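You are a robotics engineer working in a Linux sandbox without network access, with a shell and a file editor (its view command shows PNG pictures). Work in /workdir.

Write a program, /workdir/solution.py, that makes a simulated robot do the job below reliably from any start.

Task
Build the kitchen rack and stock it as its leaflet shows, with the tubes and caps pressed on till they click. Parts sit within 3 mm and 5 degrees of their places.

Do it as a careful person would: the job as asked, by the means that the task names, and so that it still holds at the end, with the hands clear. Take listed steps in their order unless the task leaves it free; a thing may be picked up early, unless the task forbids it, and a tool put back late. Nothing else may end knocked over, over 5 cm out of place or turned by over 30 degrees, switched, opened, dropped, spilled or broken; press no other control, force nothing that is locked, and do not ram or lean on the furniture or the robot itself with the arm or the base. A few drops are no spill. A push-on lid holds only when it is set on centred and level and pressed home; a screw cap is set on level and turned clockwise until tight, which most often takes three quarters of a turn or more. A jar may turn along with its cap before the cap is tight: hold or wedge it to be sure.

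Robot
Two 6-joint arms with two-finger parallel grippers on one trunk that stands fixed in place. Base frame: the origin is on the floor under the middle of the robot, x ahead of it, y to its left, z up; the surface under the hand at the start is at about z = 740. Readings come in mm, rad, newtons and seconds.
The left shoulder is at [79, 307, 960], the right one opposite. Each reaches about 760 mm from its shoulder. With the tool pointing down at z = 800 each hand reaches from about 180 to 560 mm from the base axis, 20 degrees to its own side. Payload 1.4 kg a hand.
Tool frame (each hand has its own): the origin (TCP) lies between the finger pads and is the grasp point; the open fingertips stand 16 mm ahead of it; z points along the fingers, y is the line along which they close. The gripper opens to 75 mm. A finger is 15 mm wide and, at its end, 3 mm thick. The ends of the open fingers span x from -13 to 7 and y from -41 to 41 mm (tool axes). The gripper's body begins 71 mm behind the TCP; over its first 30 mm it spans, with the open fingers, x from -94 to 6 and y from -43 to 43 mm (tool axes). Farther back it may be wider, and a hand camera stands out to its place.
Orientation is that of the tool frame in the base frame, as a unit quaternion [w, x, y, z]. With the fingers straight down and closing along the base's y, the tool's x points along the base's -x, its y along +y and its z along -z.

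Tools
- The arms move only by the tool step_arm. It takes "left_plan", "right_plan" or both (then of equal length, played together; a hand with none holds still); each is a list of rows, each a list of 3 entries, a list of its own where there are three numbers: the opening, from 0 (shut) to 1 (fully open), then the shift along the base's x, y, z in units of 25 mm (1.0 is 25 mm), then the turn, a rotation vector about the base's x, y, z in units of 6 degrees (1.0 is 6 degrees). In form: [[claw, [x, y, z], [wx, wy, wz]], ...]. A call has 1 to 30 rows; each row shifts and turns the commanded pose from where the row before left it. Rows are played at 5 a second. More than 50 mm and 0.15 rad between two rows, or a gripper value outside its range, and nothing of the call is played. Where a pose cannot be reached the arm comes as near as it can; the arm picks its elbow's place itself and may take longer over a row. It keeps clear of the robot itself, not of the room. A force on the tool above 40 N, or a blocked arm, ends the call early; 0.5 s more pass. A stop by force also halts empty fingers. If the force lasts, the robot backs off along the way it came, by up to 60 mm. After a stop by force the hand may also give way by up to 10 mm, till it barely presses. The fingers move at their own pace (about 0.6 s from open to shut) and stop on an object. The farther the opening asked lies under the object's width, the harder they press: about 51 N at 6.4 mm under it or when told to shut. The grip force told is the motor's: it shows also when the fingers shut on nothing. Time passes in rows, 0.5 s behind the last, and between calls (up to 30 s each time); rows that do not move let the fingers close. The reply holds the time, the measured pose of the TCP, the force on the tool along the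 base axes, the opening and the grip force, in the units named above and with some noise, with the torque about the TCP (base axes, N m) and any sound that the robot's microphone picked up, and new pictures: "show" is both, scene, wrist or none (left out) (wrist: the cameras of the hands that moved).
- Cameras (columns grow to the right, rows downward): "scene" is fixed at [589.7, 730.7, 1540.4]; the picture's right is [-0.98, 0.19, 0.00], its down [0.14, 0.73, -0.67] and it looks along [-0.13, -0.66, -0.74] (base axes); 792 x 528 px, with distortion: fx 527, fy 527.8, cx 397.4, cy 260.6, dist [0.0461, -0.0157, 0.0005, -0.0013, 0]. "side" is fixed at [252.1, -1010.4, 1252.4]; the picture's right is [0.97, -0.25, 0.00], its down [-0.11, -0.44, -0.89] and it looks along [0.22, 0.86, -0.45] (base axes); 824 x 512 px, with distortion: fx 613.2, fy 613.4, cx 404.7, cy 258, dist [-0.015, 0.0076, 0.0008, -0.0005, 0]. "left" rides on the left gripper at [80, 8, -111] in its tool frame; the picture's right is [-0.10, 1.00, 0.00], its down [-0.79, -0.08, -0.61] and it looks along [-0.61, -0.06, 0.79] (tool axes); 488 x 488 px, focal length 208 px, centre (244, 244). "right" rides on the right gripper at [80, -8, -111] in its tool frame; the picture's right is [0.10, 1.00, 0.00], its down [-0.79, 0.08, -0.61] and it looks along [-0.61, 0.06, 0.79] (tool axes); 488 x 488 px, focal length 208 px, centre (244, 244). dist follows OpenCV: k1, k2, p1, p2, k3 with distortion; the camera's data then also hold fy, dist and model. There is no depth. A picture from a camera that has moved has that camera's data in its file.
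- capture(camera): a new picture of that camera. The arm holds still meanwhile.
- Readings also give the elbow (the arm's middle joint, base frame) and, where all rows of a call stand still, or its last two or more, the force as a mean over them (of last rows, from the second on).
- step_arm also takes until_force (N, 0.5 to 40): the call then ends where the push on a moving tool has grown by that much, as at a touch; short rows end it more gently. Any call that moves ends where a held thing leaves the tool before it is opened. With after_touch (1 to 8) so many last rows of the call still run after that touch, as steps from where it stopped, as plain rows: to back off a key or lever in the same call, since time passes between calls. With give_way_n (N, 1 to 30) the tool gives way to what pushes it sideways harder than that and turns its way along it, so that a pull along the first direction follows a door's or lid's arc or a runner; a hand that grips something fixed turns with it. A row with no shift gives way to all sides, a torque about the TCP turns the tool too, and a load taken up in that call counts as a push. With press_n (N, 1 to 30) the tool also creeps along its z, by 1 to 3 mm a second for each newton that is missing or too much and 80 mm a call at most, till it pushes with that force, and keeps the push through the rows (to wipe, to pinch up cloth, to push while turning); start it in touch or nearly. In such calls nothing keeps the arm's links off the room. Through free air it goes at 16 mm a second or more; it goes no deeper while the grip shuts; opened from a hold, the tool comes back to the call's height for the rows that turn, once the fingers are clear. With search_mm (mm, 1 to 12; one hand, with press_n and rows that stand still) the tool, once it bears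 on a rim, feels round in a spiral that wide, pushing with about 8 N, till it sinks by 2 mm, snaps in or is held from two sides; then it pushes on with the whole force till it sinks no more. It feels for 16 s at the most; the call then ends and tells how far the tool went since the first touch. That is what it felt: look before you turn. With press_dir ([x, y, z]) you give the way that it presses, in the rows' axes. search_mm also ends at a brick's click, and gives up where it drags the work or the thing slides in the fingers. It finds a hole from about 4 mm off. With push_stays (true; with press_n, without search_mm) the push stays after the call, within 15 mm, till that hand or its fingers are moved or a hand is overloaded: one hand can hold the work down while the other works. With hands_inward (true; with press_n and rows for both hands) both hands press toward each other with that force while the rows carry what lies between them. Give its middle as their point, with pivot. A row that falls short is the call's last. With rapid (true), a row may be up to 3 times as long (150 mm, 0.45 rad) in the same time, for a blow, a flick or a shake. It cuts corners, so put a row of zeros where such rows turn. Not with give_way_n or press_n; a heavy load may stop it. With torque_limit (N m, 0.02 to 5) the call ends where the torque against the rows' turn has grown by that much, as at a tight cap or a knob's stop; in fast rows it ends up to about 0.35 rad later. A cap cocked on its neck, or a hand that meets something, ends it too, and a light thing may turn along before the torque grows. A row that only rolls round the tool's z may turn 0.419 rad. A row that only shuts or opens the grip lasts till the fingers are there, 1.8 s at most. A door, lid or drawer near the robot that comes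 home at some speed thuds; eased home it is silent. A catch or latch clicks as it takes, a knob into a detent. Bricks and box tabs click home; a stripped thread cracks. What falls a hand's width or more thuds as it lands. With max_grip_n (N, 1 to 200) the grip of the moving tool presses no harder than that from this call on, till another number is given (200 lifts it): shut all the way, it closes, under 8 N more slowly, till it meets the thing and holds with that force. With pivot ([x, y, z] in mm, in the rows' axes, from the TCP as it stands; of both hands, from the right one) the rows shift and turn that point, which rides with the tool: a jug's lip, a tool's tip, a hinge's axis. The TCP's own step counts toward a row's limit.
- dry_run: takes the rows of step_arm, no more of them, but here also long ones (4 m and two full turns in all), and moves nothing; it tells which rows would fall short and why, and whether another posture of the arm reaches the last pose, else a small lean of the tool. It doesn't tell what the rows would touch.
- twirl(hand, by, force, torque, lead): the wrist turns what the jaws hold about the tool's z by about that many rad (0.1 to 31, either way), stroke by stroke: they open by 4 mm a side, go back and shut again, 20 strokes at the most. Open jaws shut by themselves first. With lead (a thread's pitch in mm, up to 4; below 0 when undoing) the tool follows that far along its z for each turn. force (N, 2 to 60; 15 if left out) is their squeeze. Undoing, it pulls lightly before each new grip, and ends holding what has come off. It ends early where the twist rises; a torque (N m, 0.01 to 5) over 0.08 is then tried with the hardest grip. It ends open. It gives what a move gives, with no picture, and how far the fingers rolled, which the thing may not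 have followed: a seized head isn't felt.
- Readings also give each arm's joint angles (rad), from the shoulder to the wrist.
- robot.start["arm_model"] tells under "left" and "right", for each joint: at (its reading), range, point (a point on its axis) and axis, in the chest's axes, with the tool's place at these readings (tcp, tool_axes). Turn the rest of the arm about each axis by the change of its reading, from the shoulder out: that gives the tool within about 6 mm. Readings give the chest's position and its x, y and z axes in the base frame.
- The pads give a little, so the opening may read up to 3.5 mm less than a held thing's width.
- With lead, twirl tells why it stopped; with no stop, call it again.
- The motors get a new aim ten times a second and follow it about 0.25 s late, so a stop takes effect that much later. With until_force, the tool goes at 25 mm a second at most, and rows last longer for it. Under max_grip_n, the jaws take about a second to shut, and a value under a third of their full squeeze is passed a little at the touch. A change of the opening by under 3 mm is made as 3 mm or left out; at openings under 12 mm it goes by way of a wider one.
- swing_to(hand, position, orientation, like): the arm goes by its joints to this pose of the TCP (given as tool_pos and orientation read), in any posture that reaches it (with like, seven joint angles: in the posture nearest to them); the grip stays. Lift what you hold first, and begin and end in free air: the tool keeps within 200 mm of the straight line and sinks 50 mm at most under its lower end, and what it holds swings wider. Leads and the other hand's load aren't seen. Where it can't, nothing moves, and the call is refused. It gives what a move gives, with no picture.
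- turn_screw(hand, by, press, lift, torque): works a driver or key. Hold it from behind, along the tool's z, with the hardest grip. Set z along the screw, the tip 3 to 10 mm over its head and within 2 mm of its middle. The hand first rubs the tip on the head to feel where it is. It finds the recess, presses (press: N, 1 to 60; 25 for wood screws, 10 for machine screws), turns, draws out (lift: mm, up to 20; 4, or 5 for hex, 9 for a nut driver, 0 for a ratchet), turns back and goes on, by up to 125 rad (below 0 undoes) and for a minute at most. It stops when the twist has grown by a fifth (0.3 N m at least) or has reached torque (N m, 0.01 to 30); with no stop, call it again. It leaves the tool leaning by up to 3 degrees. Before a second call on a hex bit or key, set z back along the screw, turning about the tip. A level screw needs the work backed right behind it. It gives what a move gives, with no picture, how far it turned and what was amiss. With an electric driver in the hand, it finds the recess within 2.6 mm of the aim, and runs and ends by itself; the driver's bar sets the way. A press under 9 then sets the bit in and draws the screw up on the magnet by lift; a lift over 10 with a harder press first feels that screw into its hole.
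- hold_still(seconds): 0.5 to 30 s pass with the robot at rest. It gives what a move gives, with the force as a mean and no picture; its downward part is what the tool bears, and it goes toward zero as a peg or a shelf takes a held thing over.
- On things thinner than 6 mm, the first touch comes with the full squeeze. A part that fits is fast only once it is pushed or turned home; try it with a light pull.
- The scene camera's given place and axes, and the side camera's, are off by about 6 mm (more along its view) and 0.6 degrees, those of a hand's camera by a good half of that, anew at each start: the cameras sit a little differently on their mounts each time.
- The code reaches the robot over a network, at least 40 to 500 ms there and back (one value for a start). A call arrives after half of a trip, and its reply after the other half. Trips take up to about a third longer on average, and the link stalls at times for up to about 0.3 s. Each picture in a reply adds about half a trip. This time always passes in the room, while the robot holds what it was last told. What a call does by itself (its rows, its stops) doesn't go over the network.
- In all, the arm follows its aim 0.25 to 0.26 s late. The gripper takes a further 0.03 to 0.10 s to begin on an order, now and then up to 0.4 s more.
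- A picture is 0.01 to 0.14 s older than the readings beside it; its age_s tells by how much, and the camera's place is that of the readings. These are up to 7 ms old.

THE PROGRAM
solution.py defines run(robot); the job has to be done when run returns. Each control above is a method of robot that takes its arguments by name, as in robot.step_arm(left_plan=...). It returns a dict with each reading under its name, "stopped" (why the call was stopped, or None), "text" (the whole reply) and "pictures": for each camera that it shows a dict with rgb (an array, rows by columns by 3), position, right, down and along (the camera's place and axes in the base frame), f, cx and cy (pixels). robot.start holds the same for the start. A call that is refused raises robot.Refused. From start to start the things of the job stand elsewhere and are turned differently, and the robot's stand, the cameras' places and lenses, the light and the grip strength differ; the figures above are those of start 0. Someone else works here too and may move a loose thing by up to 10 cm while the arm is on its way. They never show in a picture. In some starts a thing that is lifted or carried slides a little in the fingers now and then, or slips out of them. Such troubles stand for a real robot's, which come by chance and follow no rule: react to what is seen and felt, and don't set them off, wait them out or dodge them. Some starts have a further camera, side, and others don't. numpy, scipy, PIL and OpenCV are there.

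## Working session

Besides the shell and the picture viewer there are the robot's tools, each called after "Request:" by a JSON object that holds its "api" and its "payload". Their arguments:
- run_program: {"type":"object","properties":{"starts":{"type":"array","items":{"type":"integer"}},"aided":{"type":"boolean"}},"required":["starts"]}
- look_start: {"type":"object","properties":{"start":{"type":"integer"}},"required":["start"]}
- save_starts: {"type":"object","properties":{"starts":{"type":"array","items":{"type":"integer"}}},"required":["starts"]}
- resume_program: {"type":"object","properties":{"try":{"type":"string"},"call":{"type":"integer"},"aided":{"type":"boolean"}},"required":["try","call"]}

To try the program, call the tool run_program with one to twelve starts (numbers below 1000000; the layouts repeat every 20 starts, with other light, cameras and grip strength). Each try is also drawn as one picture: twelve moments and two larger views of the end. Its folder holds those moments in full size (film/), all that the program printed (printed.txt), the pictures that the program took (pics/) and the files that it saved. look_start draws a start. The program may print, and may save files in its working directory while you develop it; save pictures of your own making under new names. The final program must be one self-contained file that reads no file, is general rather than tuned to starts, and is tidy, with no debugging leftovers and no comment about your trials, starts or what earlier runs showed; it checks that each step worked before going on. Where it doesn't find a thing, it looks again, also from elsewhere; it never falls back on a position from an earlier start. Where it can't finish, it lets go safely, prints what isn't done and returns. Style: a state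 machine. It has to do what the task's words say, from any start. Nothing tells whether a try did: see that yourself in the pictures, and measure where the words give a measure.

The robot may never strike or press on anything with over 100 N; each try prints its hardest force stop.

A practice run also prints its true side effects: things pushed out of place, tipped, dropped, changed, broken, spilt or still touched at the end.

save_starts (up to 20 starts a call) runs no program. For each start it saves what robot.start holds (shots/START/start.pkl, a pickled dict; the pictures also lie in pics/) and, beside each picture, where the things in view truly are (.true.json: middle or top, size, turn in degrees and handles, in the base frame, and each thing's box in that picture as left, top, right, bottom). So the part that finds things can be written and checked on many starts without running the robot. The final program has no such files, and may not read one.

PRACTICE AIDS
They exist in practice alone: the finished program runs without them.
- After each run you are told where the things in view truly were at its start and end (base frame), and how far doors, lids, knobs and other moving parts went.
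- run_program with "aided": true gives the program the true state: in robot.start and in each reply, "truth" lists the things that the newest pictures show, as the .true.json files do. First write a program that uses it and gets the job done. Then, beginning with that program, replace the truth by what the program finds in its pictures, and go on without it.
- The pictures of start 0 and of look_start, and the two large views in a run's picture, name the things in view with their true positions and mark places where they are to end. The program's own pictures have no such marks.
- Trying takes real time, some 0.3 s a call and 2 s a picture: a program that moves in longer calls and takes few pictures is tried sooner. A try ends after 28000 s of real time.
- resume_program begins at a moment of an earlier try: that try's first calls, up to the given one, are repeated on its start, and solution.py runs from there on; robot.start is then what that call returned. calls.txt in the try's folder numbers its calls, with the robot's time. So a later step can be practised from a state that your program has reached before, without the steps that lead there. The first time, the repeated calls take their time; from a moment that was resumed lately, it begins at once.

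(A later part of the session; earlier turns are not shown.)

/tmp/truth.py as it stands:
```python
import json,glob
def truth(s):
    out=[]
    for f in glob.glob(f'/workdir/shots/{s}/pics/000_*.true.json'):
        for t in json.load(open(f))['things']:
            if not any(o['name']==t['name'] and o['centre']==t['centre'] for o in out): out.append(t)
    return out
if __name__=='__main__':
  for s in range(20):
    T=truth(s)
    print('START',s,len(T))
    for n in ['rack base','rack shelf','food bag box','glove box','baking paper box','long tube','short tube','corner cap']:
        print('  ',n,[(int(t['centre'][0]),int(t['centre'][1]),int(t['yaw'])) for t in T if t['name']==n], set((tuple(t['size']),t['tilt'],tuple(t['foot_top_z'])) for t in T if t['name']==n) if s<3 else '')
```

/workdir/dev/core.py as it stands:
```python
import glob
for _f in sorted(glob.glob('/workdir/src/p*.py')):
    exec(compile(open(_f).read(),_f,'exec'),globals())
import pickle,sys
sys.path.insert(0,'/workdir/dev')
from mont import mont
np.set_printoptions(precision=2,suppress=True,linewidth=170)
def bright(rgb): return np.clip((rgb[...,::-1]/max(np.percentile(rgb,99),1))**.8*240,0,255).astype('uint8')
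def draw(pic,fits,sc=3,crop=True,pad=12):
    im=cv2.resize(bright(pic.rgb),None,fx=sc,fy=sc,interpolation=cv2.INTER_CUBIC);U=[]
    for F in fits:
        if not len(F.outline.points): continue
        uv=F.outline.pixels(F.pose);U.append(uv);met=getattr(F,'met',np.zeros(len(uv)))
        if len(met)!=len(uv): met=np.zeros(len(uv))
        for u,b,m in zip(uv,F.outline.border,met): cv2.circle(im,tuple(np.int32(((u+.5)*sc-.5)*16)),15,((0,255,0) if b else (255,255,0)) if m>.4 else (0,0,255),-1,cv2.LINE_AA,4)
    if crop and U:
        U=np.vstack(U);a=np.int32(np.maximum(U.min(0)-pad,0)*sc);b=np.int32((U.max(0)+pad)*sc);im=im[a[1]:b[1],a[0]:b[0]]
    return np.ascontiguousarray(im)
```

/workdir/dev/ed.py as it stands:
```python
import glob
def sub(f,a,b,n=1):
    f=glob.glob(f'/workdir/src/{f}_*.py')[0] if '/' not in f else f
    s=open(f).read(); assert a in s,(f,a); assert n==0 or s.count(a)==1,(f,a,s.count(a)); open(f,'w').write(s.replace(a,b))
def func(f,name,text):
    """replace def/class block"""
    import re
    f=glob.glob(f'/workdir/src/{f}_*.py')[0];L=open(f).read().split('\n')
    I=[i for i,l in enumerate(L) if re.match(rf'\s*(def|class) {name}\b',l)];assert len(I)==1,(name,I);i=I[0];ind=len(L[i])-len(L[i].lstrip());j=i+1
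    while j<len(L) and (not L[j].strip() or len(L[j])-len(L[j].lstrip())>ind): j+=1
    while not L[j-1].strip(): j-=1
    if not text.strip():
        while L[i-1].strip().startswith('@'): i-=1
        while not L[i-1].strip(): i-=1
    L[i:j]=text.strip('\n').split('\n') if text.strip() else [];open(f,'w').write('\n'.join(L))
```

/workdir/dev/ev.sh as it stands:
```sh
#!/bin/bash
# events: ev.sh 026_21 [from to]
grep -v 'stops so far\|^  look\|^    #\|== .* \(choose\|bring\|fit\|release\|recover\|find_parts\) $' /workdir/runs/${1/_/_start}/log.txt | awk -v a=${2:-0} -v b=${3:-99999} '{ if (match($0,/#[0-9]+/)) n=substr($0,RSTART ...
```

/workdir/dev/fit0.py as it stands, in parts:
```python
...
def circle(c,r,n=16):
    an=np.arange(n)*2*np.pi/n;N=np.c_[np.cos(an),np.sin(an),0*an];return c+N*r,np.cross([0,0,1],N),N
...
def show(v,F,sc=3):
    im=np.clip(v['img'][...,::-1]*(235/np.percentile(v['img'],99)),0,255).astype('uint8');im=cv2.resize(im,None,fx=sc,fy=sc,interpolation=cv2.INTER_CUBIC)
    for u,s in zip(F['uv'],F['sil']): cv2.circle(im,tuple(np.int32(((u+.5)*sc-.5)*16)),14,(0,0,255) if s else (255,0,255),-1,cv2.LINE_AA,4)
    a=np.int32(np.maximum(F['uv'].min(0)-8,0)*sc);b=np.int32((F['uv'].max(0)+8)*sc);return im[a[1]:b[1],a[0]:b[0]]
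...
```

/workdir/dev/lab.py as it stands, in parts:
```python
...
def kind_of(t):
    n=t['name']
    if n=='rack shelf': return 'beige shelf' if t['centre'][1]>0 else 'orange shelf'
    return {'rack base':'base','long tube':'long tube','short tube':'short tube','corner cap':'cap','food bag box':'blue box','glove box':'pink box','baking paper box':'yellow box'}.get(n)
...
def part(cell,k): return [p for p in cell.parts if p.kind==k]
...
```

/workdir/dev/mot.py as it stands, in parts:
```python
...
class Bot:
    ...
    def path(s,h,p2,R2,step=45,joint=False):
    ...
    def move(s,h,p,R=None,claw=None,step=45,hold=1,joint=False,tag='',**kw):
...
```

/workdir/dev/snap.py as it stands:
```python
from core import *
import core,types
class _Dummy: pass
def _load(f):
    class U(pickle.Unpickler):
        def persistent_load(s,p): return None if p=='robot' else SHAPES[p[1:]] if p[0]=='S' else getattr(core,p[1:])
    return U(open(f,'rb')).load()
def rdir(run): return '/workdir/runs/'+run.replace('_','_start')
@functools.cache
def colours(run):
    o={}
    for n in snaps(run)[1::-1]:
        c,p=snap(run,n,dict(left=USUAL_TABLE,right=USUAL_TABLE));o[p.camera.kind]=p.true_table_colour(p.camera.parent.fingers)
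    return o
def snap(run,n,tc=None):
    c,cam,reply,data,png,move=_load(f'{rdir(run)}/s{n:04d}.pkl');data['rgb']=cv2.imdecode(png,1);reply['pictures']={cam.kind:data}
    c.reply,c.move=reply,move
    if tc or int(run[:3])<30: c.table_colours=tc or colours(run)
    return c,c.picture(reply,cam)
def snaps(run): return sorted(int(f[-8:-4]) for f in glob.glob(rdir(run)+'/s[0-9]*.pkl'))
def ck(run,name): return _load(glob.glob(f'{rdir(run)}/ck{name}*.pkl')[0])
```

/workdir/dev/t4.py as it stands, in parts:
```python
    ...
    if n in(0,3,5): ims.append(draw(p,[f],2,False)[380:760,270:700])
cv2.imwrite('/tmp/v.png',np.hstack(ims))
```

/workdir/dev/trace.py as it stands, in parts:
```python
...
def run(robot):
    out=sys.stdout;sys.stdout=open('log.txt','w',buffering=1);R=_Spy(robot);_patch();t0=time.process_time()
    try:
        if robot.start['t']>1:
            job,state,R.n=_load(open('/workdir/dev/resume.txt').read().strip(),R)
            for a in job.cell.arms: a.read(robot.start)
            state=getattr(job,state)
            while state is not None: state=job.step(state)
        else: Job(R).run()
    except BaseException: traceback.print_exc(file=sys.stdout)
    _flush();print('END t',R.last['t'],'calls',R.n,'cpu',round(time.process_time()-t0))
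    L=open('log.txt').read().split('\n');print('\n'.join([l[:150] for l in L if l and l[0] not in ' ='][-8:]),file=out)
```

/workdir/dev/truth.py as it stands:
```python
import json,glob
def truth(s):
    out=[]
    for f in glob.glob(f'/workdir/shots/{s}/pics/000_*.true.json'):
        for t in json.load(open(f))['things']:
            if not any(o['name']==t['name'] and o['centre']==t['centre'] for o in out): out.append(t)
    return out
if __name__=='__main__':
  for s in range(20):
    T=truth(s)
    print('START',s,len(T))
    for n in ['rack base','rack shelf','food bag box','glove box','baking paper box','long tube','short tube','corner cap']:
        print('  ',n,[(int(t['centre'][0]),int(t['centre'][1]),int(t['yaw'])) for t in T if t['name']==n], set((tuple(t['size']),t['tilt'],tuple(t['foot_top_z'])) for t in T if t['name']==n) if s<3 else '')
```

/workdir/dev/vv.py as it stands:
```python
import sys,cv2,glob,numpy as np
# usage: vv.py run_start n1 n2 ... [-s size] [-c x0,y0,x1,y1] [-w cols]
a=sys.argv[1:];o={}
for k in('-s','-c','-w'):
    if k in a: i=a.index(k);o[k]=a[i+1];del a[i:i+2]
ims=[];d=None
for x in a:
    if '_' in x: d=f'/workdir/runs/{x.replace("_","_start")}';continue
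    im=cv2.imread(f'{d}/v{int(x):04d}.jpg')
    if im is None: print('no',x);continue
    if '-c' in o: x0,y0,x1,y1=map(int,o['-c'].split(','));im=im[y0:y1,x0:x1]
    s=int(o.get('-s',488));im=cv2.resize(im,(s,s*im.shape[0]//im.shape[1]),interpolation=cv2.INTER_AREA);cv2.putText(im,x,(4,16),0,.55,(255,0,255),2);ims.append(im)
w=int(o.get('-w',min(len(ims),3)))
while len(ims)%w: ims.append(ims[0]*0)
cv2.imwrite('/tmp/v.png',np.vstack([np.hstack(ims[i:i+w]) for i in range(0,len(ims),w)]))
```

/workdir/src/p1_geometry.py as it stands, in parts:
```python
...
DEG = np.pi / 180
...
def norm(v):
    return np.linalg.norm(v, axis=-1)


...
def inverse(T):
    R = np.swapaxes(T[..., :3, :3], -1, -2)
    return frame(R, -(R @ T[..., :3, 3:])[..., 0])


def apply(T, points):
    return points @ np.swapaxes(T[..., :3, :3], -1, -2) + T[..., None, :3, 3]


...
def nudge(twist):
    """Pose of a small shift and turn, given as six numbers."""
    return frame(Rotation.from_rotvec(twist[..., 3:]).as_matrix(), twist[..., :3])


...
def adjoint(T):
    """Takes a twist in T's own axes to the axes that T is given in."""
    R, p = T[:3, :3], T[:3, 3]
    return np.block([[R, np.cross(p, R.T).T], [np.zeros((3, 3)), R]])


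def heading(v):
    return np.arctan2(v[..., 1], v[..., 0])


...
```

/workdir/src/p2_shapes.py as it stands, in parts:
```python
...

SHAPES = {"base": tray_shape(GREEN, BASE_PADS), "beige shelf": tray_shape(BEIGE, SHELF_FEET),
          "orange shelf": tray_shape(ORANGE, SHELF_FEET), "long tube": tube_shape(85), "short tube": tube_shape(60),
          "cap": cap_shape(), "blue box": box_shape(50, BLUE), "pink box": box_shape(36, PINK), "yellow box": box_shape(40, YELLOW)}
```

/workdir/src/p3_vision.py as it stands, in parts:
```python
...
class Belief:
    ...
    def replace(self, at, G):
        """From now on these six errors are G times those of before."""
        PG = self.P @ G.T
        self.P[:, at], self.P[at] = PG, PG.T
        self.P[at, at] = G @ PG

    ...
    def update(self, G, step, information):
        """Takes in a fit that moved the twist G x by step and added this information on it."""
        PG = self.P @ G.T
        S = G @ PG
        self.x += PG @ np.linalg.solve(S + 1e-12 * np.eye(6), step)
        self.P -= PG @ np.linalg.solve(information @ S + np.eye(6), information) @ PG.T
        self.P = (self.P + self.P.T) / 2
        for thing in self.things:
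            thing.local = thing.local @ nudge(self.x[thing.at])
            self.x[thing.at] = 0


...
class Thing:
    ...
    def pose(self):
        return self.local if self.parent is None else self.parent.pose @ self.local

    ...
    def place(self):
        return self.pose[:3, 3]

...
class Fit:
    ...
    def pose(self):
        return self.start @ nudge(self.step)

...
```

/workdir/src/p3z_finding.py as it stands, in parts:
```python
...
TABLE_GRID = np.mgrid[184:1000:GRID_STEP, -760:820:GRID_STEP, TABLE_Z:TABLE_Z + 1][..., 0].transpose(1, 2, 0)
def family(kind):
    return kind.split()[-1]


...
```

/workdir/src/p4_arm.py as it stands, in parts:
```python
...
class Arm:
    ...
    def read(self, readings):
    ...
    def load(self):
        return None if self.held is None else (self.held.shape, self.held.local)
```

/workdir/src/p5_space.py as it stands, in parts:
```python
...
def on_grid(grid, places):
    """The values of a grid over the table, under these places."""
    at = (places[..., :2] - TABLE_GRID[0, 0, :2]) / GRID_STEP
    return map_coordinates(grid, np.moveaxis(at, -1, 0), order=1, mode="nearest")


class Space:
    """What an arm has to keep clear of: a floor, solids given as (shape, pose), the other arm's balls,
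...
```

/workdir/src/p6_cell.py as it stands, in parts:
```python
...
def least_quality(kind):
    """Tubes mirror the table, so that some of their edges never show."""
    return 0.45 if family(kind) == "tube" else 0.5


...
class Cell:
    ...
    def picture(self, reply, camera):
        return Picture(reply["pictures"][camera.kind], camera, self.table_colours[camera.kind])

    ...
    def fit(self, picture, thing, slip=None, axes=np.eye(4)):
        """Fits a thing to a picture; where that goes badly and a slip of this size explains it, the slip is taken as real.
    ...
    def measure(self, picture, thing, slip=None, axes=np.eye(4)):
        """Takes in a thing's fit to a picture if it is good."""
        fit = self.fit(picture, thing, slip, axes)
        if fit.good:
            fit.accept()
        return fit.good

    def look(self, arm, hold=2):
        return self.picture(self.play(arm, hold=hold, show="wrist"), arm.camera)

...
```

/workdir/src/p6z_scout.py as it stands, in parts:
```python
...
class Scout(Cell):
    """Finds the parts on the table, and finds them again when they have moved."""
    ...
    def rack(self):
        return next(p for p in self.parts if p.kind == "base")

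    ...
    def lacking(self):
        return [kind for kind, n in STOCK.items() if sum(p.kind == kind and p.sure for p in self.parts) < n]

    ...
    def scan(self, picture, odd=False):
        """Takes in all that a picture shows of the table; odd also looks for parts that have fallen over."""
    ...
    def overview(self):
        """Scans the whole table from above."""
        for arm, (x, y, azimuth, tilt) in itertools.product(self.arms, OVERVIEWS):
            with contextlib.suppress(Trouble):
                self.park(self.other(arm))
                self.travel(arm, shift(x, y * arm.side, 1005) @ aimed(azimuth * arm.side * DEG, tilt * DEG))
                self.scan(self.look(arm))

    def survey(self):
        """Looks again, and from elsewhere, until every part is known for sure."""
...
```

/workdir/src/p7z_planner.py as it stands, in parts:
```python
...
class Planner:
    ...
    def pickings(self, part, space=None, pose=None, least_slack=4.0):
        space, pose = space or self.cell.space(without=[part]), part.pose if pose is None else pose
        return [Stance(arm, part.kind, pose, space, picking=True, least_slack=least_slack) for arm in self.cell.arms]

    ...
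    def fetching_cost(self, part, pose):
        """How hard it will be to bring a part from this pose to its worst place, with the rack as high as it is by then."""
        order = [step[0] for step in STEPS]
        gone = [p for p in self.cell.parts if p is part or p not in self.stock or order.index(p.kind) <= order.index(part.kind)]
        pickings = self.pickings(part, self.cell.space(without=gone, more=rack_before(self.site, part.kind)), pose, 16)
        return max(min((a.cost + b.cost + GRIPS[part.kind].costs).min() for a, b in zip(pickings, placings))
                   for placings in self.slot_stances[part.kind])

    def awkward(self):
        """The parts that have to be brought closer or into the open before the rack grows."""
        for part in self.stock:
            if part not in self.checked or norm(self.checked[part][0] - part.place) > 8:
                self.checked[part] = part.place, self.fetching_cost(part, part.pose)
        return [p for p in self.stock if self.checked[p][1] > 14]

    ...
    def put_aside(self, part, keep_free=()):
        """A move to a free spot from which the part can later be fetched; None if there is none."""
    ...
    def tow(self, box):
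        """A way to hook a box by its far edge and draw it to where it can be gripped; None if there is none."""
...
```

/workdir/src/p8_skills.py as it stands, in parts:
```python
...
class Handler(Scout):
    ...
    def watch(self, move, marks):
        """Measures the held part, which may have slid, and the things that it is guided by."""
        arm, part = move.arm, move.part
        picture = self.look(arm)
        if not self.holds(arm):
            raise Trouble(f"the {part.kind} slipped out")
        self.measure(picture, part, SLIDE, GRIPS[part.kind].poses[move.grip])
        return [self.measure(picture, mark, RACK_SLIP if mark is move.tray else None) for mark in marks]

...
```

```bash
cd /workdir/dev; cat >> snap.py <<'E'
COL={'base':(60,160,60),'beige shelf':(170,200,210),'orange shelf':(40,130,240),'cap':(0,120,0),'blue box':(220,120,40),'pink box':(200,120,240),'yellow box':(0,210,230),'long tube':(60,60,60),'short tube':(140,140,140)}
def topmap(c,s='',sc=2.5):
    W,H=int(1600/sc),int(950/sc);im=np.full((H,W,3),255,'uint8');px=lambda p:np.int32(np.c_[(800-p[:,1])/sc,(1000-p[:,0])/sc])
    if getattr(c,'to_edge',None) is not None:
        G=TABLE_GRID.reshape(-1,3)
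        for u,e,f in zip(px(G),c.to_edge.ravel(),c.to_unseen.ravel()):
            if e==0: cv2.circle(im,tuple(map(int,u)),2,(170,170,255) if f<0 else (225,225,225),-1)
    for t in c.parts: cv2.fillConvexPoly(im,cv2.convexHull(px(apply(t.pose,t.shape.corners))),COL[t.kind])
    for y in (300,-300): cv2.circle(im,tuple(map(int,px(np.array([[60,y,0]]))[0])),int(600/sc),(200,200,200),1)
    cv2.putText(im,str(s),(5,20),0,.6,(0,0,0));cv2.rectangle(im,(0,0),(W-1,H-1),(0,0,0));return im
E
cat > /tmp/a.py <<'E'
import sys;sys.path.insert(0,'/workdir/dev')
from snap import *
ims=[]
for run,k,kind in (('029_28','0324','long tube'),('029_32','0832','yellow box')):
    j,s,n=ck(run,k);c,P=j.cell,j.plan;ims.append(topmap(c,run))
    p=[p for p in P.stock if p.kind==kind][0];print(run,p.place,heading(p.pose[:3,2 if 'tube' in kind else 0])/DEG,'checked',P.fetching_cost(p,p.pose),'pick',[s.cost.min() for s in P.pickings(p)],'free pick',[s.cost.min() for s in P.pickings(p,Space([]))], 'unseen',on_grid(c.to_unseen,p.place[None]))
    print(' awkward',[(a.kind,a.place) for a in P.awkward()],P.site[:3,3],c.rack.place, P.put_aside(p), 'box' in kind and P.tow(p))
    j,s,n=ck(run,'00[0-4]?_choose');ims.append(topmap(j.cell,run))
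cv2.imwrite('/tmp/v.png',np.vstack([np.hstack(ims[1::-1]),np.hstack(ims[:1:-1])]))
E
OMP_NUM_THREADS=1 python3 /tmp/a.py 2>&1 | cut -c1-300
```

```text
029_28 [649.64 378.16 750.89] 49.5706911248957 checked inf pick [np.float64(inf), np.float64(inf)] free pick [np.float64(0.0), np.float64(inf)] unseen [185.84]
 awkward [('long tube', array([649.64, 378.16, 750.89])), ('beige shelf', array([774.93, 311.7 , 751.93]))] [370.  10. 743.] [370.09  10.53 743.13] None False
029_32 [576.62  41.   739.79] 81.76475394108257 checked 9.61104020711381 pick [np.float64(inf), np.float64(inf)] free pick [np.float64(inf), np.float64(0.1676960504545032)] unseen [213.92]
 awkward [] [380.  10. 743.] [382.98  13.62 743.01] None None
```

View /tmp/v.png

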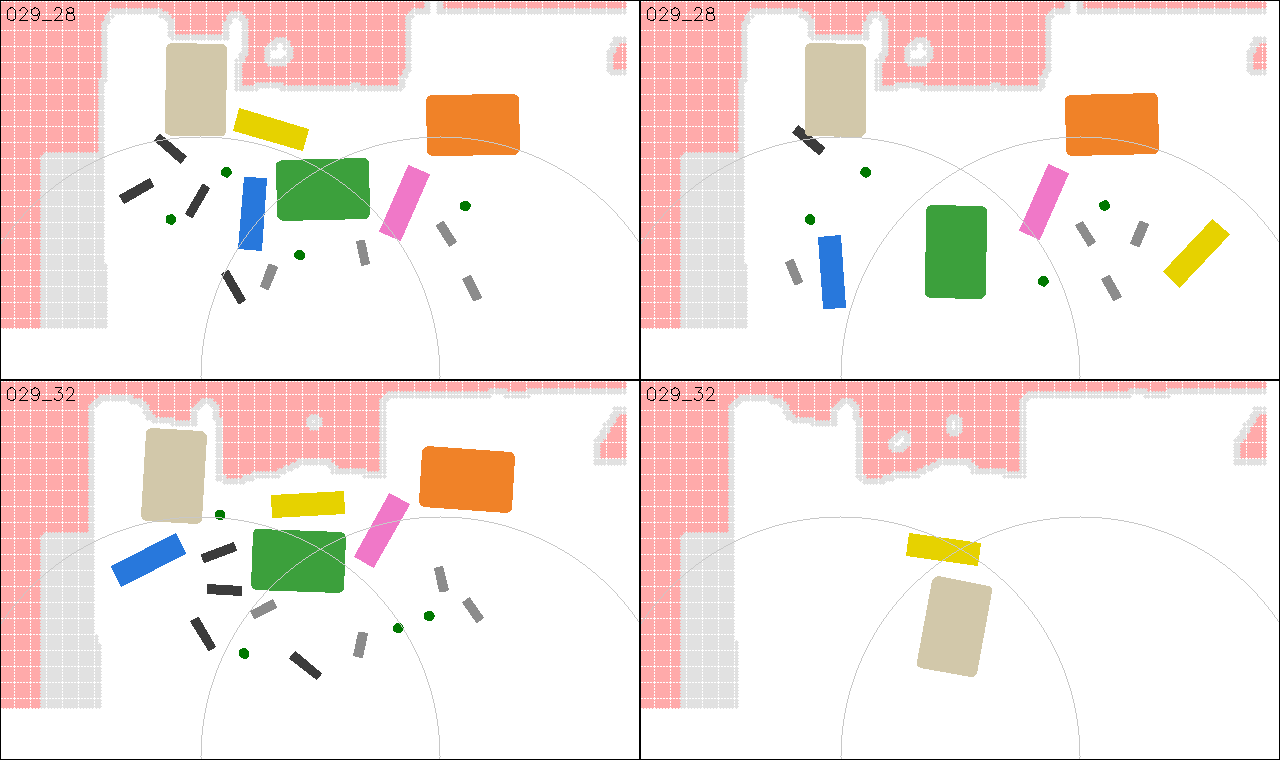

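```bash
cd /workdir; grep -l 'left the tool' runs/*/log.txt; for r in 029_33 029_34; do echo $r; grep -n 'left the tool\|slipped\|thud' runs/${r/_/_start}/log.txt | grep '!!' | cut -c1-220; done; dev/ev.sh 029_34 270 560 40; echo; dev/ev.sh 029_33 300 380 20
```

```text
runs/026_start28/log.txt
runs/029_start32/log.txt
runs/029_start33/log.txt
runs/029_start34/log.txt
029_33
227:   !! #323 t717.1 stopped in row 6 (left hand): the held thing left the tool; the commanded pose is now the measured one 
242:   !! #341 t757.1 stopped in row 15 (left hand): the held thing left the tool; the commanded pose is now the measured one 
029_34
206:   !! #295 t520.1 stopped in row 7 (left hand): the held thing left the tool; the commanded pose is now the measured one 
238:   !! #341 t602.0 stopped in row 6 (left hand): the held thing left the tool; the commanded pose is now the measured one 
340:   !! #500 t846.1 stopped in row 5 (right hand): the held thing left the tool; the commanded pose is now the measured one 
#286 blue box left cost -3 from [348 426 740] to [355 -68 747] base grip 12 open 75/75 sl 133 56
 ?? #295 stopped in row 7 (left hand): the held thing left the tool; the commanded pose is now the measured one
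 !! #295 stopped in row 7 (left hand): the held thing left the tool; the commanded pose is now the measured one 
take: the left hand met something
#303 blue box left cost -1 from [352 429 740] to [355 -68 747] base grip 12 open 75/75 sl 137 57
#330 beige shelf left cost -2 from [654 295 752] to [356 -68 846] base grip 48 open 20/20 sl 56 66
 ?? #341 stopped in row 6 (left hand): the held thing left the tool; the commanded pose is now the measured one
 !! #341 stopped in row 6 (left hand): the held thing left the tool; the commanded pose is now the measured one 
bring: the left arm was stopped on its way
#349 cap left cost 18 from [719 72 739] to [320 224 740] table grip 8 open 42/42 sl 4 57
#371 beige shelf left cost -0 from [638 251 752] to [355 -68 846] base grip 48 open 20/20 sl 67 65
#408 short tube right cost -3 from [454 -288 751] to [429 16 896] beige shelf grip 15 open 40/40 sl 150 48
#450 short tube right cost -3 from [299 -285 750] to [393 -174 896] beige shelf grip 14 open 40/40 sl 70 70
#489 short tube right cost -3 from [462 -592 751] to [315 36 896] beige shelf grip 15 open 40/40 sl 197 65
 ?? #500 stopped in row 5 (right hand): the held thing left the tool; the commanded pose is now the measured one
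 !! #500 stopped in row 5 (right hand): the held thing left the tool; the commanded pose is now the measured one 
bring: the right arm was stopped on its way

#313 beige shelf left cost -0 from [728 475 752] to [342 -138 846] base grip 66 open 20/20 sl 16 38
 ?? #323 stopped in row 6 (left hand): the held thing left the tool; the commanded pose is now the measured one
 !! #323 stopped in row 6 (left hand): the held thing left the tool; the commanded pose is now the measured one 
bring: the left arm was stopped on its way
#331 beige shelf left cost -0 from [696 458 752] to [342 -138 846] base grip 55 open 20/20 sl 37 25
 ?? #341 stopped in row 15 (left hand): the held thing left the tool; the commanded pose is now the measured one
 !! #341 stopped in row 15 (left hand): the held thing left the tool; the commanded pose is now the measured one 
bring: the left arm was stopped on its way
#349 beige shelf left cost 0 from [576 229 752] to [342 -138 846] base grip 50 open 20/20 sl 33 68
#380 short tube left cost -3 from [343 214 751] to [401 -41 893] beige shelf grip 2 open 40/40 sl 42 60
```

```bash
cd /workdir/dev; cat > /tmp/a.py <<'E'
import sys;sys.path.insert(0,'/workdir/dev')
from snap import *
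for run,ks in (('029_33',[323,341]),('029_34',[295,341,500])):
  for k in ks:
    j,s,n=ck(run,f'{k:04d}_rec');c=j.cell;m=j.move;a=m.arm
    j0,_,n0=_l=max((ck(run,f.split('/ck')[1][:9]) for f in glob.glob(rdir(run)+'/ck*_bring.pkl') if int(f.split('/ck')[1][:4])<=k),key=lambda x:x[2])
    print(run,k,m.part.kind,'lifted at',j0.move.part.place,'stopped at',m.part.place,'goal',m.goal[:3,3],'opening',a.opening)
from lab import truth,kind_of
for s in range(20):
    T=[t for t in truth(s) if kind_of(t) and ('tube' in kind_of(t) or kind_of(t)=='cap')]
    r=sorted((round(min(np.hypot(t['centre'][0]-60,t['centre'][1]-y) for y in(300,-300))),kind_of(t)[:2]) for t in T)[-2:];print(s,r,end='; ')
E
OMP_NUM_THREADS=1 python3 /tmp/a.py 2>&1 | cut -c1-900; grep -n '49[0-9] \|50[0-3] ' ../runs/029_start34/calls.txt | head -14 | tr '\n' ';'
```

```text
029_33 323 beige shelf lifted at [723.14 475.86 785.21] stopped at [699.82 473.6  888.43] goal [ 342.43 -138.49  846.15] opening 0.0
029_33 341 beige shelf lifted at [693.13 456.9  784.77] stopped at [636.53 188.32 867.12] goal [ 342.39 -138.52  846.14] opening 0.0
029_34 295 blue box lifted at [526.13 194.34 791.93] stopped at [348.04 429.31 781.87] goal [355.2  -68.6  746.99] opening 35.9
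029_34 341 beige shelf lifted at [649.93 295.11 784.86] stopped at [620.57 184.79 827.64] goal [356.27 -68.64 846.04] opening 0.0
029_34 500 short tube lifted at [ 461.75 -592.8   793.21] stopped at [341.87  -0.72 953.82] goal [315.59  36.64 896.34] opening 0.0
0 [(489, 'sh'), (644, 'lo')]; 1 [(430, 'sh'), (538, 'lo')]; 2 [(616, 'ca'), (641, 'ca')]; 3 [(498, 'sh'), (551, 'lo')]; 4 [(444, 'lo'), (464, 'sh')]; 5 [(452, 'sh'), (692, 'ca')]; 6 [(597, 'sh'), (599, 'sh')]; 7 [(489, 'lo'), (592, 'ca')]; 8 [(506, 'ca'), (565, 'lo')]; 9 [(512, 'ca'), (565, 'ca')]; 10 [(581, 'sh'), (614, 'ca')]; 11 [(504, 'ca'), (563, 'lo')]; 12 [(525, 'lo'), (616, 'ca')]; 13 [(656, 'ca'), (686, 'ca')]; 14 [(579, 'sh'), (690, 'ca')]; 15 [(438, 'lo'), (531, 'ca')]; 16 [(398, 'sh'), (643, 'lo')]; 17 [(504, 'lo'), (537, 'ca')]; 18 [(483, 'sh'), (563, 'ca')]; 19 [(409, 'ca'), (453, 'sh')]; 
490:490 827.3 s step_arm;491:491 828.3 s step_arm;492:492 829.9 s step_arm;493:493 830.8 s step_arm;494:494 832.4 s step_arm;495:495 833.4 s step_arm;496:496 834.8 s step_arm;497:497 836.7 s step_arm;498:498 837.7 s step_arm;499:499 844.5 s step_arm;500:500 846.1 s step_arm;501:501 847.1 s step_arm;502:502 848.0 s step_arm;503:503 849.4 s step_arm;
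```

```bash
cd /workdir; ls runs/029_start34/v05*.jpg | head -30 | xargs -n1 basename | tr '\n' ' '; for r in 026_28 029_32; do grep -B3 -A3 '!! .*left the tool' runs/${r/_/_start}/log.txt | grep -v '??' | cut -c1-170; done; python3 dev/vv.py 029_34 $(ls runs/029_start34/v05*.jpg | head -4 | sed 's/.*v0//; s/.jpg//') -s 600 -w 2
```

```text
v0507.jpg v0511.jpg v0513.jpg v0516.jpg v0518.jpg v0520.jpg v0523.jpg v0525.jpg v0527.jpg v0529.jpg v0532.jpg v0534.jpg v0536.jpg v0538.jpg v0541.jpg v0543.jpg v0545.jpg v0547.jpg v0550.jpg v0552.jpg v0554.jpg v0557.jpg v0560.jpg v0562.jpg v0564.jpg v0566.jpg v0569.jpg v0571.jpg v0573.jpg v0575.jpg == #227 t437.9 choose 
== #227 t437.9 take beige shelf left cost 12.8 from [772.7 311.8 752. ] to [608. 344. 752.] table grip 61 at [-25.   73.8  13. ] open 20.0/20.0 z [0.82, -0.0, -0.57] -> z
   !! #228 t444.9 stopped in row 19 (left hand): the held thing left the tool; the commanded pose is now the measured one 
take: the left arm was stopped on its way
== #228 t444.9 recover 
--
    #778 t1641.7  lead [2.4 0.6 2.1] F[ 3.4  4.1 -0.8] w20.5 g52.8
   !! #779 t1643.7 stopped in row 5 (right hand): the held thing left the tool; the commanded pose is now the measured one 
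take: the right hand met something
== #779 t1643.7 recover 
--
   !! #905 t1813.8 stopped in row 25 (left hand): the held thing left the tool; the commanded pose is now the measured one 
recover: the left arm was stopped on its way
== #905 t1813.8 recover 
  look #352 l beige sh q0.84 n106 s0.7 f0.80 v0.87 [-0.2 -0.1  0.2][-0.  -0.  -0.1] T[ 12 -10   0]y-1t0/0
    #355 t655.1  lead [ 1.8  1.1 -1.6] F[-0.2  0.3 -0. ] w2.2 g59.4
   !! #356 t657.7 stopped in row 7 (left hand): the held thing left the tool; the commanded pose is now the measured one 
take: the left hand met something
== #356 t657.7 recover 
    #358 t660.3  lead [ 0.1 -0.1  0. ] F[-0.2  0.1  0.2] w20.0 g0.1
```

View /tmp/v.png

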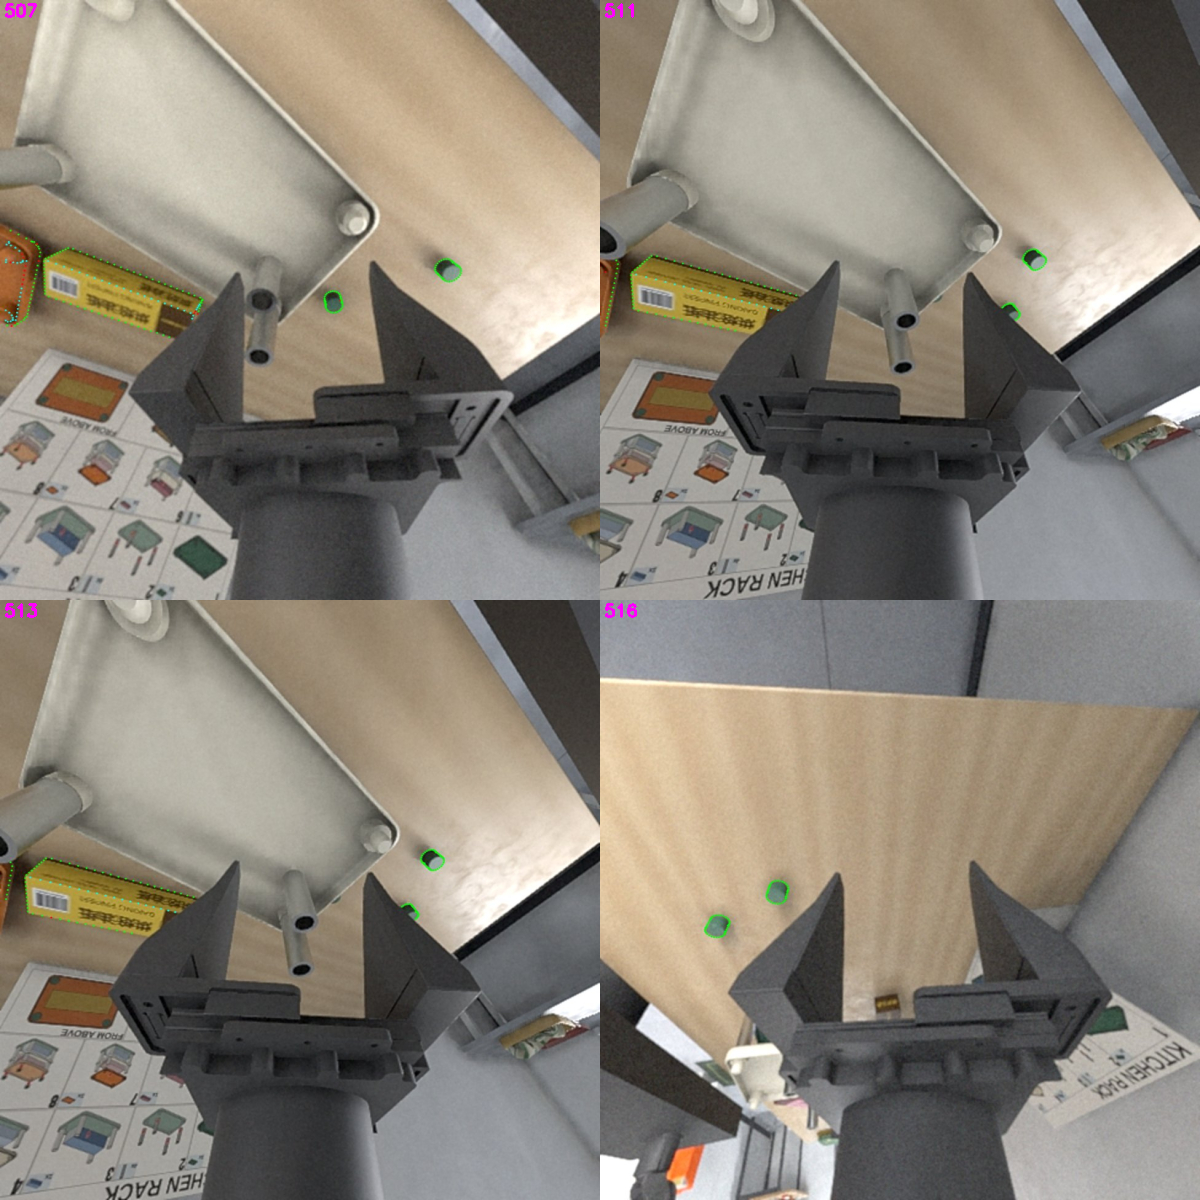

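```bash
cd /workdir/dev; cat > /tmp/a.py <<'E'
import sys;sys.path.insert(0,'/workdir/dev')
from snap import *
for run in ('029_32','029_33','029_26','029_31'):
  last=None;out=[]
  for f in sorted(glob.glob(rdir(run)+'/ck*_choose.pkl'))[:26]:
    j,s,n=ck(run,f.split('/ck')[1][:11]);b=j.cell.rack;v=np.r_[b.place[:2],heading(b.pose[:3,0])/DEG]
    if last is None or norm(v[:2]-last[:2])>5 or abs(v[2]-last[2])>2: out.append(f'#{n} {v.round().astype(int)}')
    last=v
  print(run,*out)
E
OMP_NUM_THREADS=1 python3 /tmp/a.py 2>&1 | cut -c1-900; cat t3.py | cut -c1-250; cat smoke.py | cut -c1-250
```

```text
029_32 #18 [548  54  88] #56 [380  10 -10]
029_33 #34 [565  75  86] #92 [ 342 -139   90]
029_26 #39 [548 110  89] #76 [369  91   1]
029_31 #37 [543 101  89] #104 [ 341 -139   80]
from snap import *
run=sys.argv[1];S=snaps(run)
for n in [S[int(i)] for i in sys.argv[2:]]:
    c,p=snap(run,n);x=c.belief.x;T=[t for t in c.reply.get('truth',[]) if t['name']=='rack base'];b=[q for q in c.parts if q.kind=='base']
    print(n,p.camera.kind[0],(T[0]['centre']-b[0].middle).round() if T and b else '',*[f"| off{np.degrees(x[a.offsets]).round(1)} ft{x[a.footing][:3].round()}{np.degrees(x[a.footing][3:]).round(1)} cam{a.camera.local[:3,3].round()}" for a in c.arms])
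from snap import *
from det5 import report
for run in sys.argv[1:]:
    N=snaps(run);c,_=snap(run,N[0]);c.robot=None
    class R: start=pickle.load(open(f'/workdir/shots/{int(run.split("_")[1])%20}/start.pkl','rb'))
    c=Scout(R)
    for n in N[1:11]:
        o,p=snap(run,n)
        for a in c.arms: a.read(o.reply)
        c.scan(c.picture(o.reply,c.arms[p.camera.kind=='right'].camera))
    from truth import truth
    print(run,c.lacking(),report(c,truth(int(run.split('_')[1])%20)))
```

```bash
cd /workdir/dev; cat > ov.py <<'E'
from snap import *
from lab import truth,kind_of
for run in sys.argv[1:]:
    N=snaps(run);o,_=snap(run,N[0]);o1,_=snap(run,N[1])
    class R: start=dict(o.reply,pictures={**o.reply['pictures'],**o1.reply['pictures']})
    if 'right' not in R.start['pictures']:
        s=int(run.split('_')[1]);o2=snap(run,N[2])[0];print('?',N[:3]);continue
    c=Scout(R)
    for n in N[2:10]:
        o,p=snap(run,n)
        for a in c.arms: a.read(o.reply)
        c.scan(c.picture(o.reply,c.arms[p.camera.kind=='right'].camera))
    T=[t for t in o.reply['truth'] if kind_of(t)];E=[]
    for p in c.parts:
        d=min((np.array(t['centre'])-p.middle for t in T if family(kind_of(t))==family(p.kind)),key=norm,default=np.ones(3)*99)
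        if norm(d)<45: E.append(d[:2])
    E=np.array(E);x=c.belief.x
    print(run,c.lacking(),len(E),'mean',E.mean(0).round(),'sd',E.std(0).round(1),*[x[a.footing][:3].round() for a in c.arms])
E
python3 - <<'E'
import sys;sys.path.insert(0,'/workdir/dev')
from snap import *
print(snaps('029_20')[:12], snap('029_20',0)[1].camera.kind)
E
grep -n "def kind_of" -A4 lab.py | cut -c1-200; ls ../runs/029_start20/pics | head -8; ls ../shots | tr '\n' ' '
```

```text
[0, 3, 5, 7, 9, 12, 14, 16, 18, 20, 23, 26] right
5:def kind_of(t):
6-    n=t['name']
7-    if n=='rack shelf': return 'beige shelf' if t['centre'][1]>0 else 'orange shelf'
8-    return {'rack base':'base','long tube':'long tube','short tube':'short tube','corner cap':'cap','food bag box':'blue box','glove box':'pink box','baking paper box':'yellow box'}.get(n)
9-def pose_of(t):
000_left.json
000_left.png
000_right.json
000_right.png
000_scene.json
000_scene.png
000_side.json
000_side.png
0 1 10 11 12 13 14 15 16 17 18 19 2 3 4 5 6 7 8 9 
```

```bash
cd /workdir/dev; cat ../runs/029_start20/pics/000_left.json | cut -c1-400; cat >> snap.py <<'E'
def start_of(run):
    import json
    o,_=snap(run,0);pics={}
    for k in('left','right'):
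        d=json.load(open(f'{rdir(run)}/pics/000_{k}.json'));d['rgb']=cv2.imread(f'{rdir(run)}/pics/000_{k}.png')[...,::-1];pics[k]=d
    class R: start=dict(o.reply,pictures=pics)
    return R
E
python3 - <<'E'
s=open('/workdir/dev/ov.py').read()
a=s.index("    N=snaps");b=s.index("    for n in N[2:10]")
s=s[:a]+"    N=snaps(run);c=Scout(start_of(run))\n"+s[b:].replace('N[2:10]','N[1:9]')
open('/workdir/dev/ov.py','w').write(s)
E
export OMP_NUM_THREADS=1; (python3 ov.py 029_20 029_26 029_28 029_31 & python3 ov.py 029_32 029_33 029_34 029_38; wait) 2>&1 | cut -c1-200
```

```text
{"position": [212.8, 414.4, 1108.2], "right": [0.0887, 0.996, 0.0041], "down": [0.7946, -0.0732, 0.6026], "along": [0.6006, -0.0502, -0.798], "f": 207.7, "cx": 244.0, "cy": 244.0, "age_s": 0.036}
029_32 ['orange shelf'] 15 mean [ 9. -3.] sd [1.7 2.7] [-12.   4.   1.] [-4. -5.  3.]
029_33 ['long tube', 'short tube'] 16 mean [-5.  2.] sd [2.6 2.6] [-7.  5.  1.] [ 6. -4.  1.]
029_34 ['blue box', 'cap'] 16 mean [6. 9.] sd [3.5 3.3] [-1. -1.  2.] [-1. -1.  3.]
029_38 [] 16 mean [11.  2.] sd [1.1 1.9] [-3.  0.  2.] [-12.  -4.   1.]
029_20 ['short tube'] 15 mean [15.  9.] sd [2.3 2.4] [-9.  0.  1.] [-13.  -6.   2.]
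029_26 ['orange shelf', 'long tube'] 15 mean [ 2. -3.] sd [3.5 1.8] [-2.  8.  2.] [9. 2. 3.]
029_28 ['short tube'] 16 mean [-1. 10.] sd [2.4 2.2] [ 4. -2.  1.] [-7. -7.  1.]
029_31 ['orange shelf', 'long tube'] 16 mean [9. 1.] sd [3.4 3.9] [-7.  5.  2.] [ 1. -7.  2.]
```

```bash
cd /workdir/dev; python3 - <<'E'
from ed import *
sub('p3','''            thing.local = thing.local @ nudge(self.x[thing.at])
            self.x[thing.at] = 0
''','''            change = nudge(self.x[thing.at])
            thing.local, self.x[thing.at] = thing.local @ change, 0
            into_new_axes = adjoint(inverse(change))
            self.P[thing.at] = into_new_axes @ self.P[thing.at]
            self.P[:, thing.at] = self.P[:, thing.at] @ into_new_axes.T
''')
sub('p6','''    """Tubes mirror the table, so that some of their edges never show."""
    return 0.45 if family(kind) == "tube" else 0.5''','''    """Tubes mirror the table, so that some of their edges never show; the fingers show all of theirs."""
    return {"tube": 0.45, "fingers": 0.68}.get(family(kind), 0.5)''')
sub('p6z','''                self.scan(self.look(arm))

    def survey''','''                picture = self.look(arm)
                self.measure(picture, arm.fingers)
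                self.scan(picture)

    def survey''')
s=open('ov.py').read()
s=s.replace("        c.scan(c.picture(o.reply,c.arms[p.camera.kind=='right'].camera))","        a=c.arms[p.camera.kind=='right'];p=c.picture(o.reply,a.camera);f=c.fit(p,a.fingers);Q.append(f'{f.quality:.2f}/{f.surprise:.0f}'[1:]);c.measure(p,a.fingers);c.scan(p)").replace("c=Scout(start_of(run))","c=Scout(start_of(run));Q=[]").replace("for a in c.arms])","for a in c.arms],*Q)")
open('ov.py','w').write(s)
E
export OMP_NUM_THREADS=1; (python3 ov.py 029_20 029_26 029_28 029_31 & python3 ov.py 029_32 029_33 029_34 029_38; wait) 2>&1 | cut -c1-200
```

```text
029_32 ['orange shelf'] 15 mean [0. 0.] sd [2.  4.5] [-1.  5.  2.] [ 1. -5.  3.] .87/1 .89/1 .90/1 .82/1 .82/0 .82/0 .79/0 .80/0
029_33 ['long tube', 'short tube'] 16 mean [-6.  6.] sd [3.6 3.3] [-5.  4.  1.] [ 5. -4.  1.] .84/0 .76/0 .85/1 .86/1 .89/1 .85/1 .78/1 .83/0
029_34 ['blue box', 'cap'] 16 mean [5. 4.] sd [1.8 2.5] [-1. -0.  1.] [2. 0. 4.] .86/1 .90/0 .85/0 .79/1 .81/0 .87/0 .87/0 .78/1
029_38 [] 16 mean [ 2. -3.] sd [2.6 2.3] [2. 2. 2.] [-2. -2.  2.] .92/0 .92/0 .93/0 .87/0 .81/1 .86/0 .78/0 .80/0
029_20 ['long tube', 'short tube'] 15 mean [2. 2.] sd [1.2 3.1] [-0.  3.  3.] [ 0. -3.  3.] .74/1 .76/1 .85/1 .82/1 .84/0 .83/0 .79/1 .80/1
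029_26 ['long tube'] 16 mean [6. 4.] sd [4.  2.7] [-5.  3.  1.] [ 5. -3.  3.] .87/0 .86/0 .86/0 .86/1 .87/1 .87/1 .83/0 .83/0
029_28 ['orange shelf', 'short tube'] 16 mean [-2. -1.] sd [1.9 2.2] [2. 2. 1.] [-2. -2.  2.] .83/1 .81/1 .87/0 .81/1 .85/0 .84/0 .67/1 .77/0
029_31 ['long tube'] 16 mean [ 5. -1.] sd [3.4 4. ] [-4.  6.  3.] [ 4. -6.  2.] .83/1 .83/0 .86/1 .82/1 .85/1 .86/1 .77/1 .79/1
```

```bash
cd /workdir/dev; cat > /tmp/a.py <<'E'
import sys;sys.path.insert(0,'/workdir/dev')
from snap import *
run='029_28';last=None
for n in snaps(run):
    c=_l=__import__('snap')._load(f'{rdir(run)}/s{n:04d}.pkl')[0]
    t=[p for p in c.parts if 'tube' in p.kind and p.place[0]>590 and p.place[1]>300]
    if t and (last is None or norm(t[0].place-last)>4): print(n,'(before this look)',t[0].kind,t[0].place,t[0].sightings,t[0].longness);last=t[0].place
E
OMP_NUM_THREADS=1 python3 /tmp/a.py 2>&1 | cut -c1-200; cd ..; grep -h -A1 '== .* bring\|^  look' runs/029_*/log.txt | grep '^  look' | grep -o '^  look #[0-9]* . [a-z ]* NO q[0-9.]* n[0-9]* s[0-9.]* \[[^]]*\]\[[^]]*\] [^|]*| [a-z ]* q[0-9.]* n[0-9]* s[0-9.]* \[[^]]*\]\[[^]]*\]' | sed 's/NO q\([0-9.]*\) n[0-9]* s[0-9.]* .*|/\1 ->/; s/  */ /g' | awk '$4==$(NF>0?8:0) || 1' | head -40 | cut -c1-120
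```

```text
5 (before this look) long tube [624.46 378.39 750.89] 1 1.0
7 (before this look) long tube [631.24 372.15 750.89] 2 1.9634410108765519
18 (before this look) long tube [628.11 374.85 750.9 ] 3 2.954243931881786
191 (before this look) long tube [640.31 380.38 750.86] 3 2.954243931881786
195 (before this look) long tube [648.69 378.36 750.86] 3 2.954243931881786
 look #166 l long tub 0.75 -> long tub q0.79 n59 s5.1 [ 0.9 1. -1. ][ 2.9 -1.2 0.6]
 look #555 l beige sh 0.66 -> beige sh q0.67 n93 s4.9 [-0.8 -0.9 -3.2][ 0.5 -1.6 0.3]
 look #239 l long tub 0.54 -> long tub q0.81 n57 s1.2 [-0.4 0.1 3.4][-0.5 -2.2 0. ]
 look #142 r yellow b 0.32 -> yellow b q0.82 n38 s1.8 [-3.6 -0.4 -5.4][-0.2 7.5 -0.5]
 look #213 l long tub 0.40 -> long tub q0.96 n54 s2.1 [ 7.3 -0. -3. ][0.2 6.6 0. ]
 look #31 r long tub 0.70 -> long tub q0.75 n41 s3.7 [ 8.6 -0.1 3.3][ -0.3 -15.5 -0. ]
 look #288 l long tub 0.90 -> long tub q0.94 n53 s1.2 [1.4 0.3 1. ][-0.2 2.7 0.1]
 look #380 l beige sh 0.71 -> beige sh q0.73 n59 s2.5 [ 0.5 -0.3 0.5][ 0.8 0.3 -0.2]
 look #535 r short tu 0.68 -> short tu q0.71 n40 s1.7 [-1.4 0.3 -5. ][0.8 1.4 0. ]
 look #576 r pink box 0.76 -> pink box q0.84 n60 s1.8 [ 0.8 0.1 -6.8][-0.1 -0.5 -0. ]
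 look #387 l beige sh 0.58 -> beige sh q0.62 n108 s1.8 [ 0.5 0.5 -0.8][-0.3 0.2 0. ]
 look #51 r base 0.77 -> base q0.83 n67 s2.1 [ 0.1 0.3 -1.7][ 1.1 -0.1 0.1]
 look #282 l blue box 0.18 -> blue box q0.90 n68 s2.6 [ 1.2 0. -10.1][ 0. -1.7 -0.2]
 look #317 l beige sh 0.84 -> beige sh q0.85 n100 s2.4 [ 0.7 -0.1 -1.5][-0.4 0.2 -0.2]
```

```bash
cd /workdir; grep '^  look #1\(89\|9[0-3]\)' runs/029_start28/log.txt | cut -c1-700; python3 dev/vv.py 029_28 189 191 -s 600 -w 2
```

```text
  look #189 l blue box NO q0.92 n19 s2.1 f0.00 v0.00 [-0.9 -1.  -1.6][-0.3  0.3  0.1]  | cap q0.91 n21 s1.7 f0.72 v1.00 [ 0.1  0.5 -2.3][0.2 0.2 0.1]  | cap q0.82 n36 s2.2 f0.69 v0.99 [ 0.3 -0.2 -2.2][-0.5 -0.4  0. ]  | long tub q0.71 n77 s0.9 f0.58 v1.00 [ 0.6  0.2 -0.1][ 0.3  0.1 -0. ]  | long tub NO q0.59 n56 s2.1 [ 1.5 -0.1 -0.1][0.1 0.3 0.1]  | long tub q0.73 n56 s2.3 f0.81 v0.91 [ 1.3 -9.2 13.3][1.5 0.3 0.1] 
  look #191 l blue box NO q0.90 n24 s1.9 f0.07 v0.00 [-0.9 -0.1  1.3][-0.3  0.1 -0.1]  | cap q0.87 n15 s0.7 f0.70 v0.94 [ 0.6 -0.2  0.4][-0.  -0.1  0. ]  | cap q0.80 n40 s1.5 f0.71 v1.00 [ 0.8  0.5 -0.5][ 0.2 -0.2 -0.2]  | long tub q0.66 n76 s0.5 f0.50 v0.99 [ 0.   0.  -0.4][-0. -0.  0.]  | long tub NO q0.62 n55 s3.8 [-1.3 -3.2  1.4][-0.4 -0.3 -0.2]  | long tub q0.64 n54 s1.0 f0.81 v0.55 [-0.3 -8.   4.1][-1.1 -0.1 -0. ] 
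```

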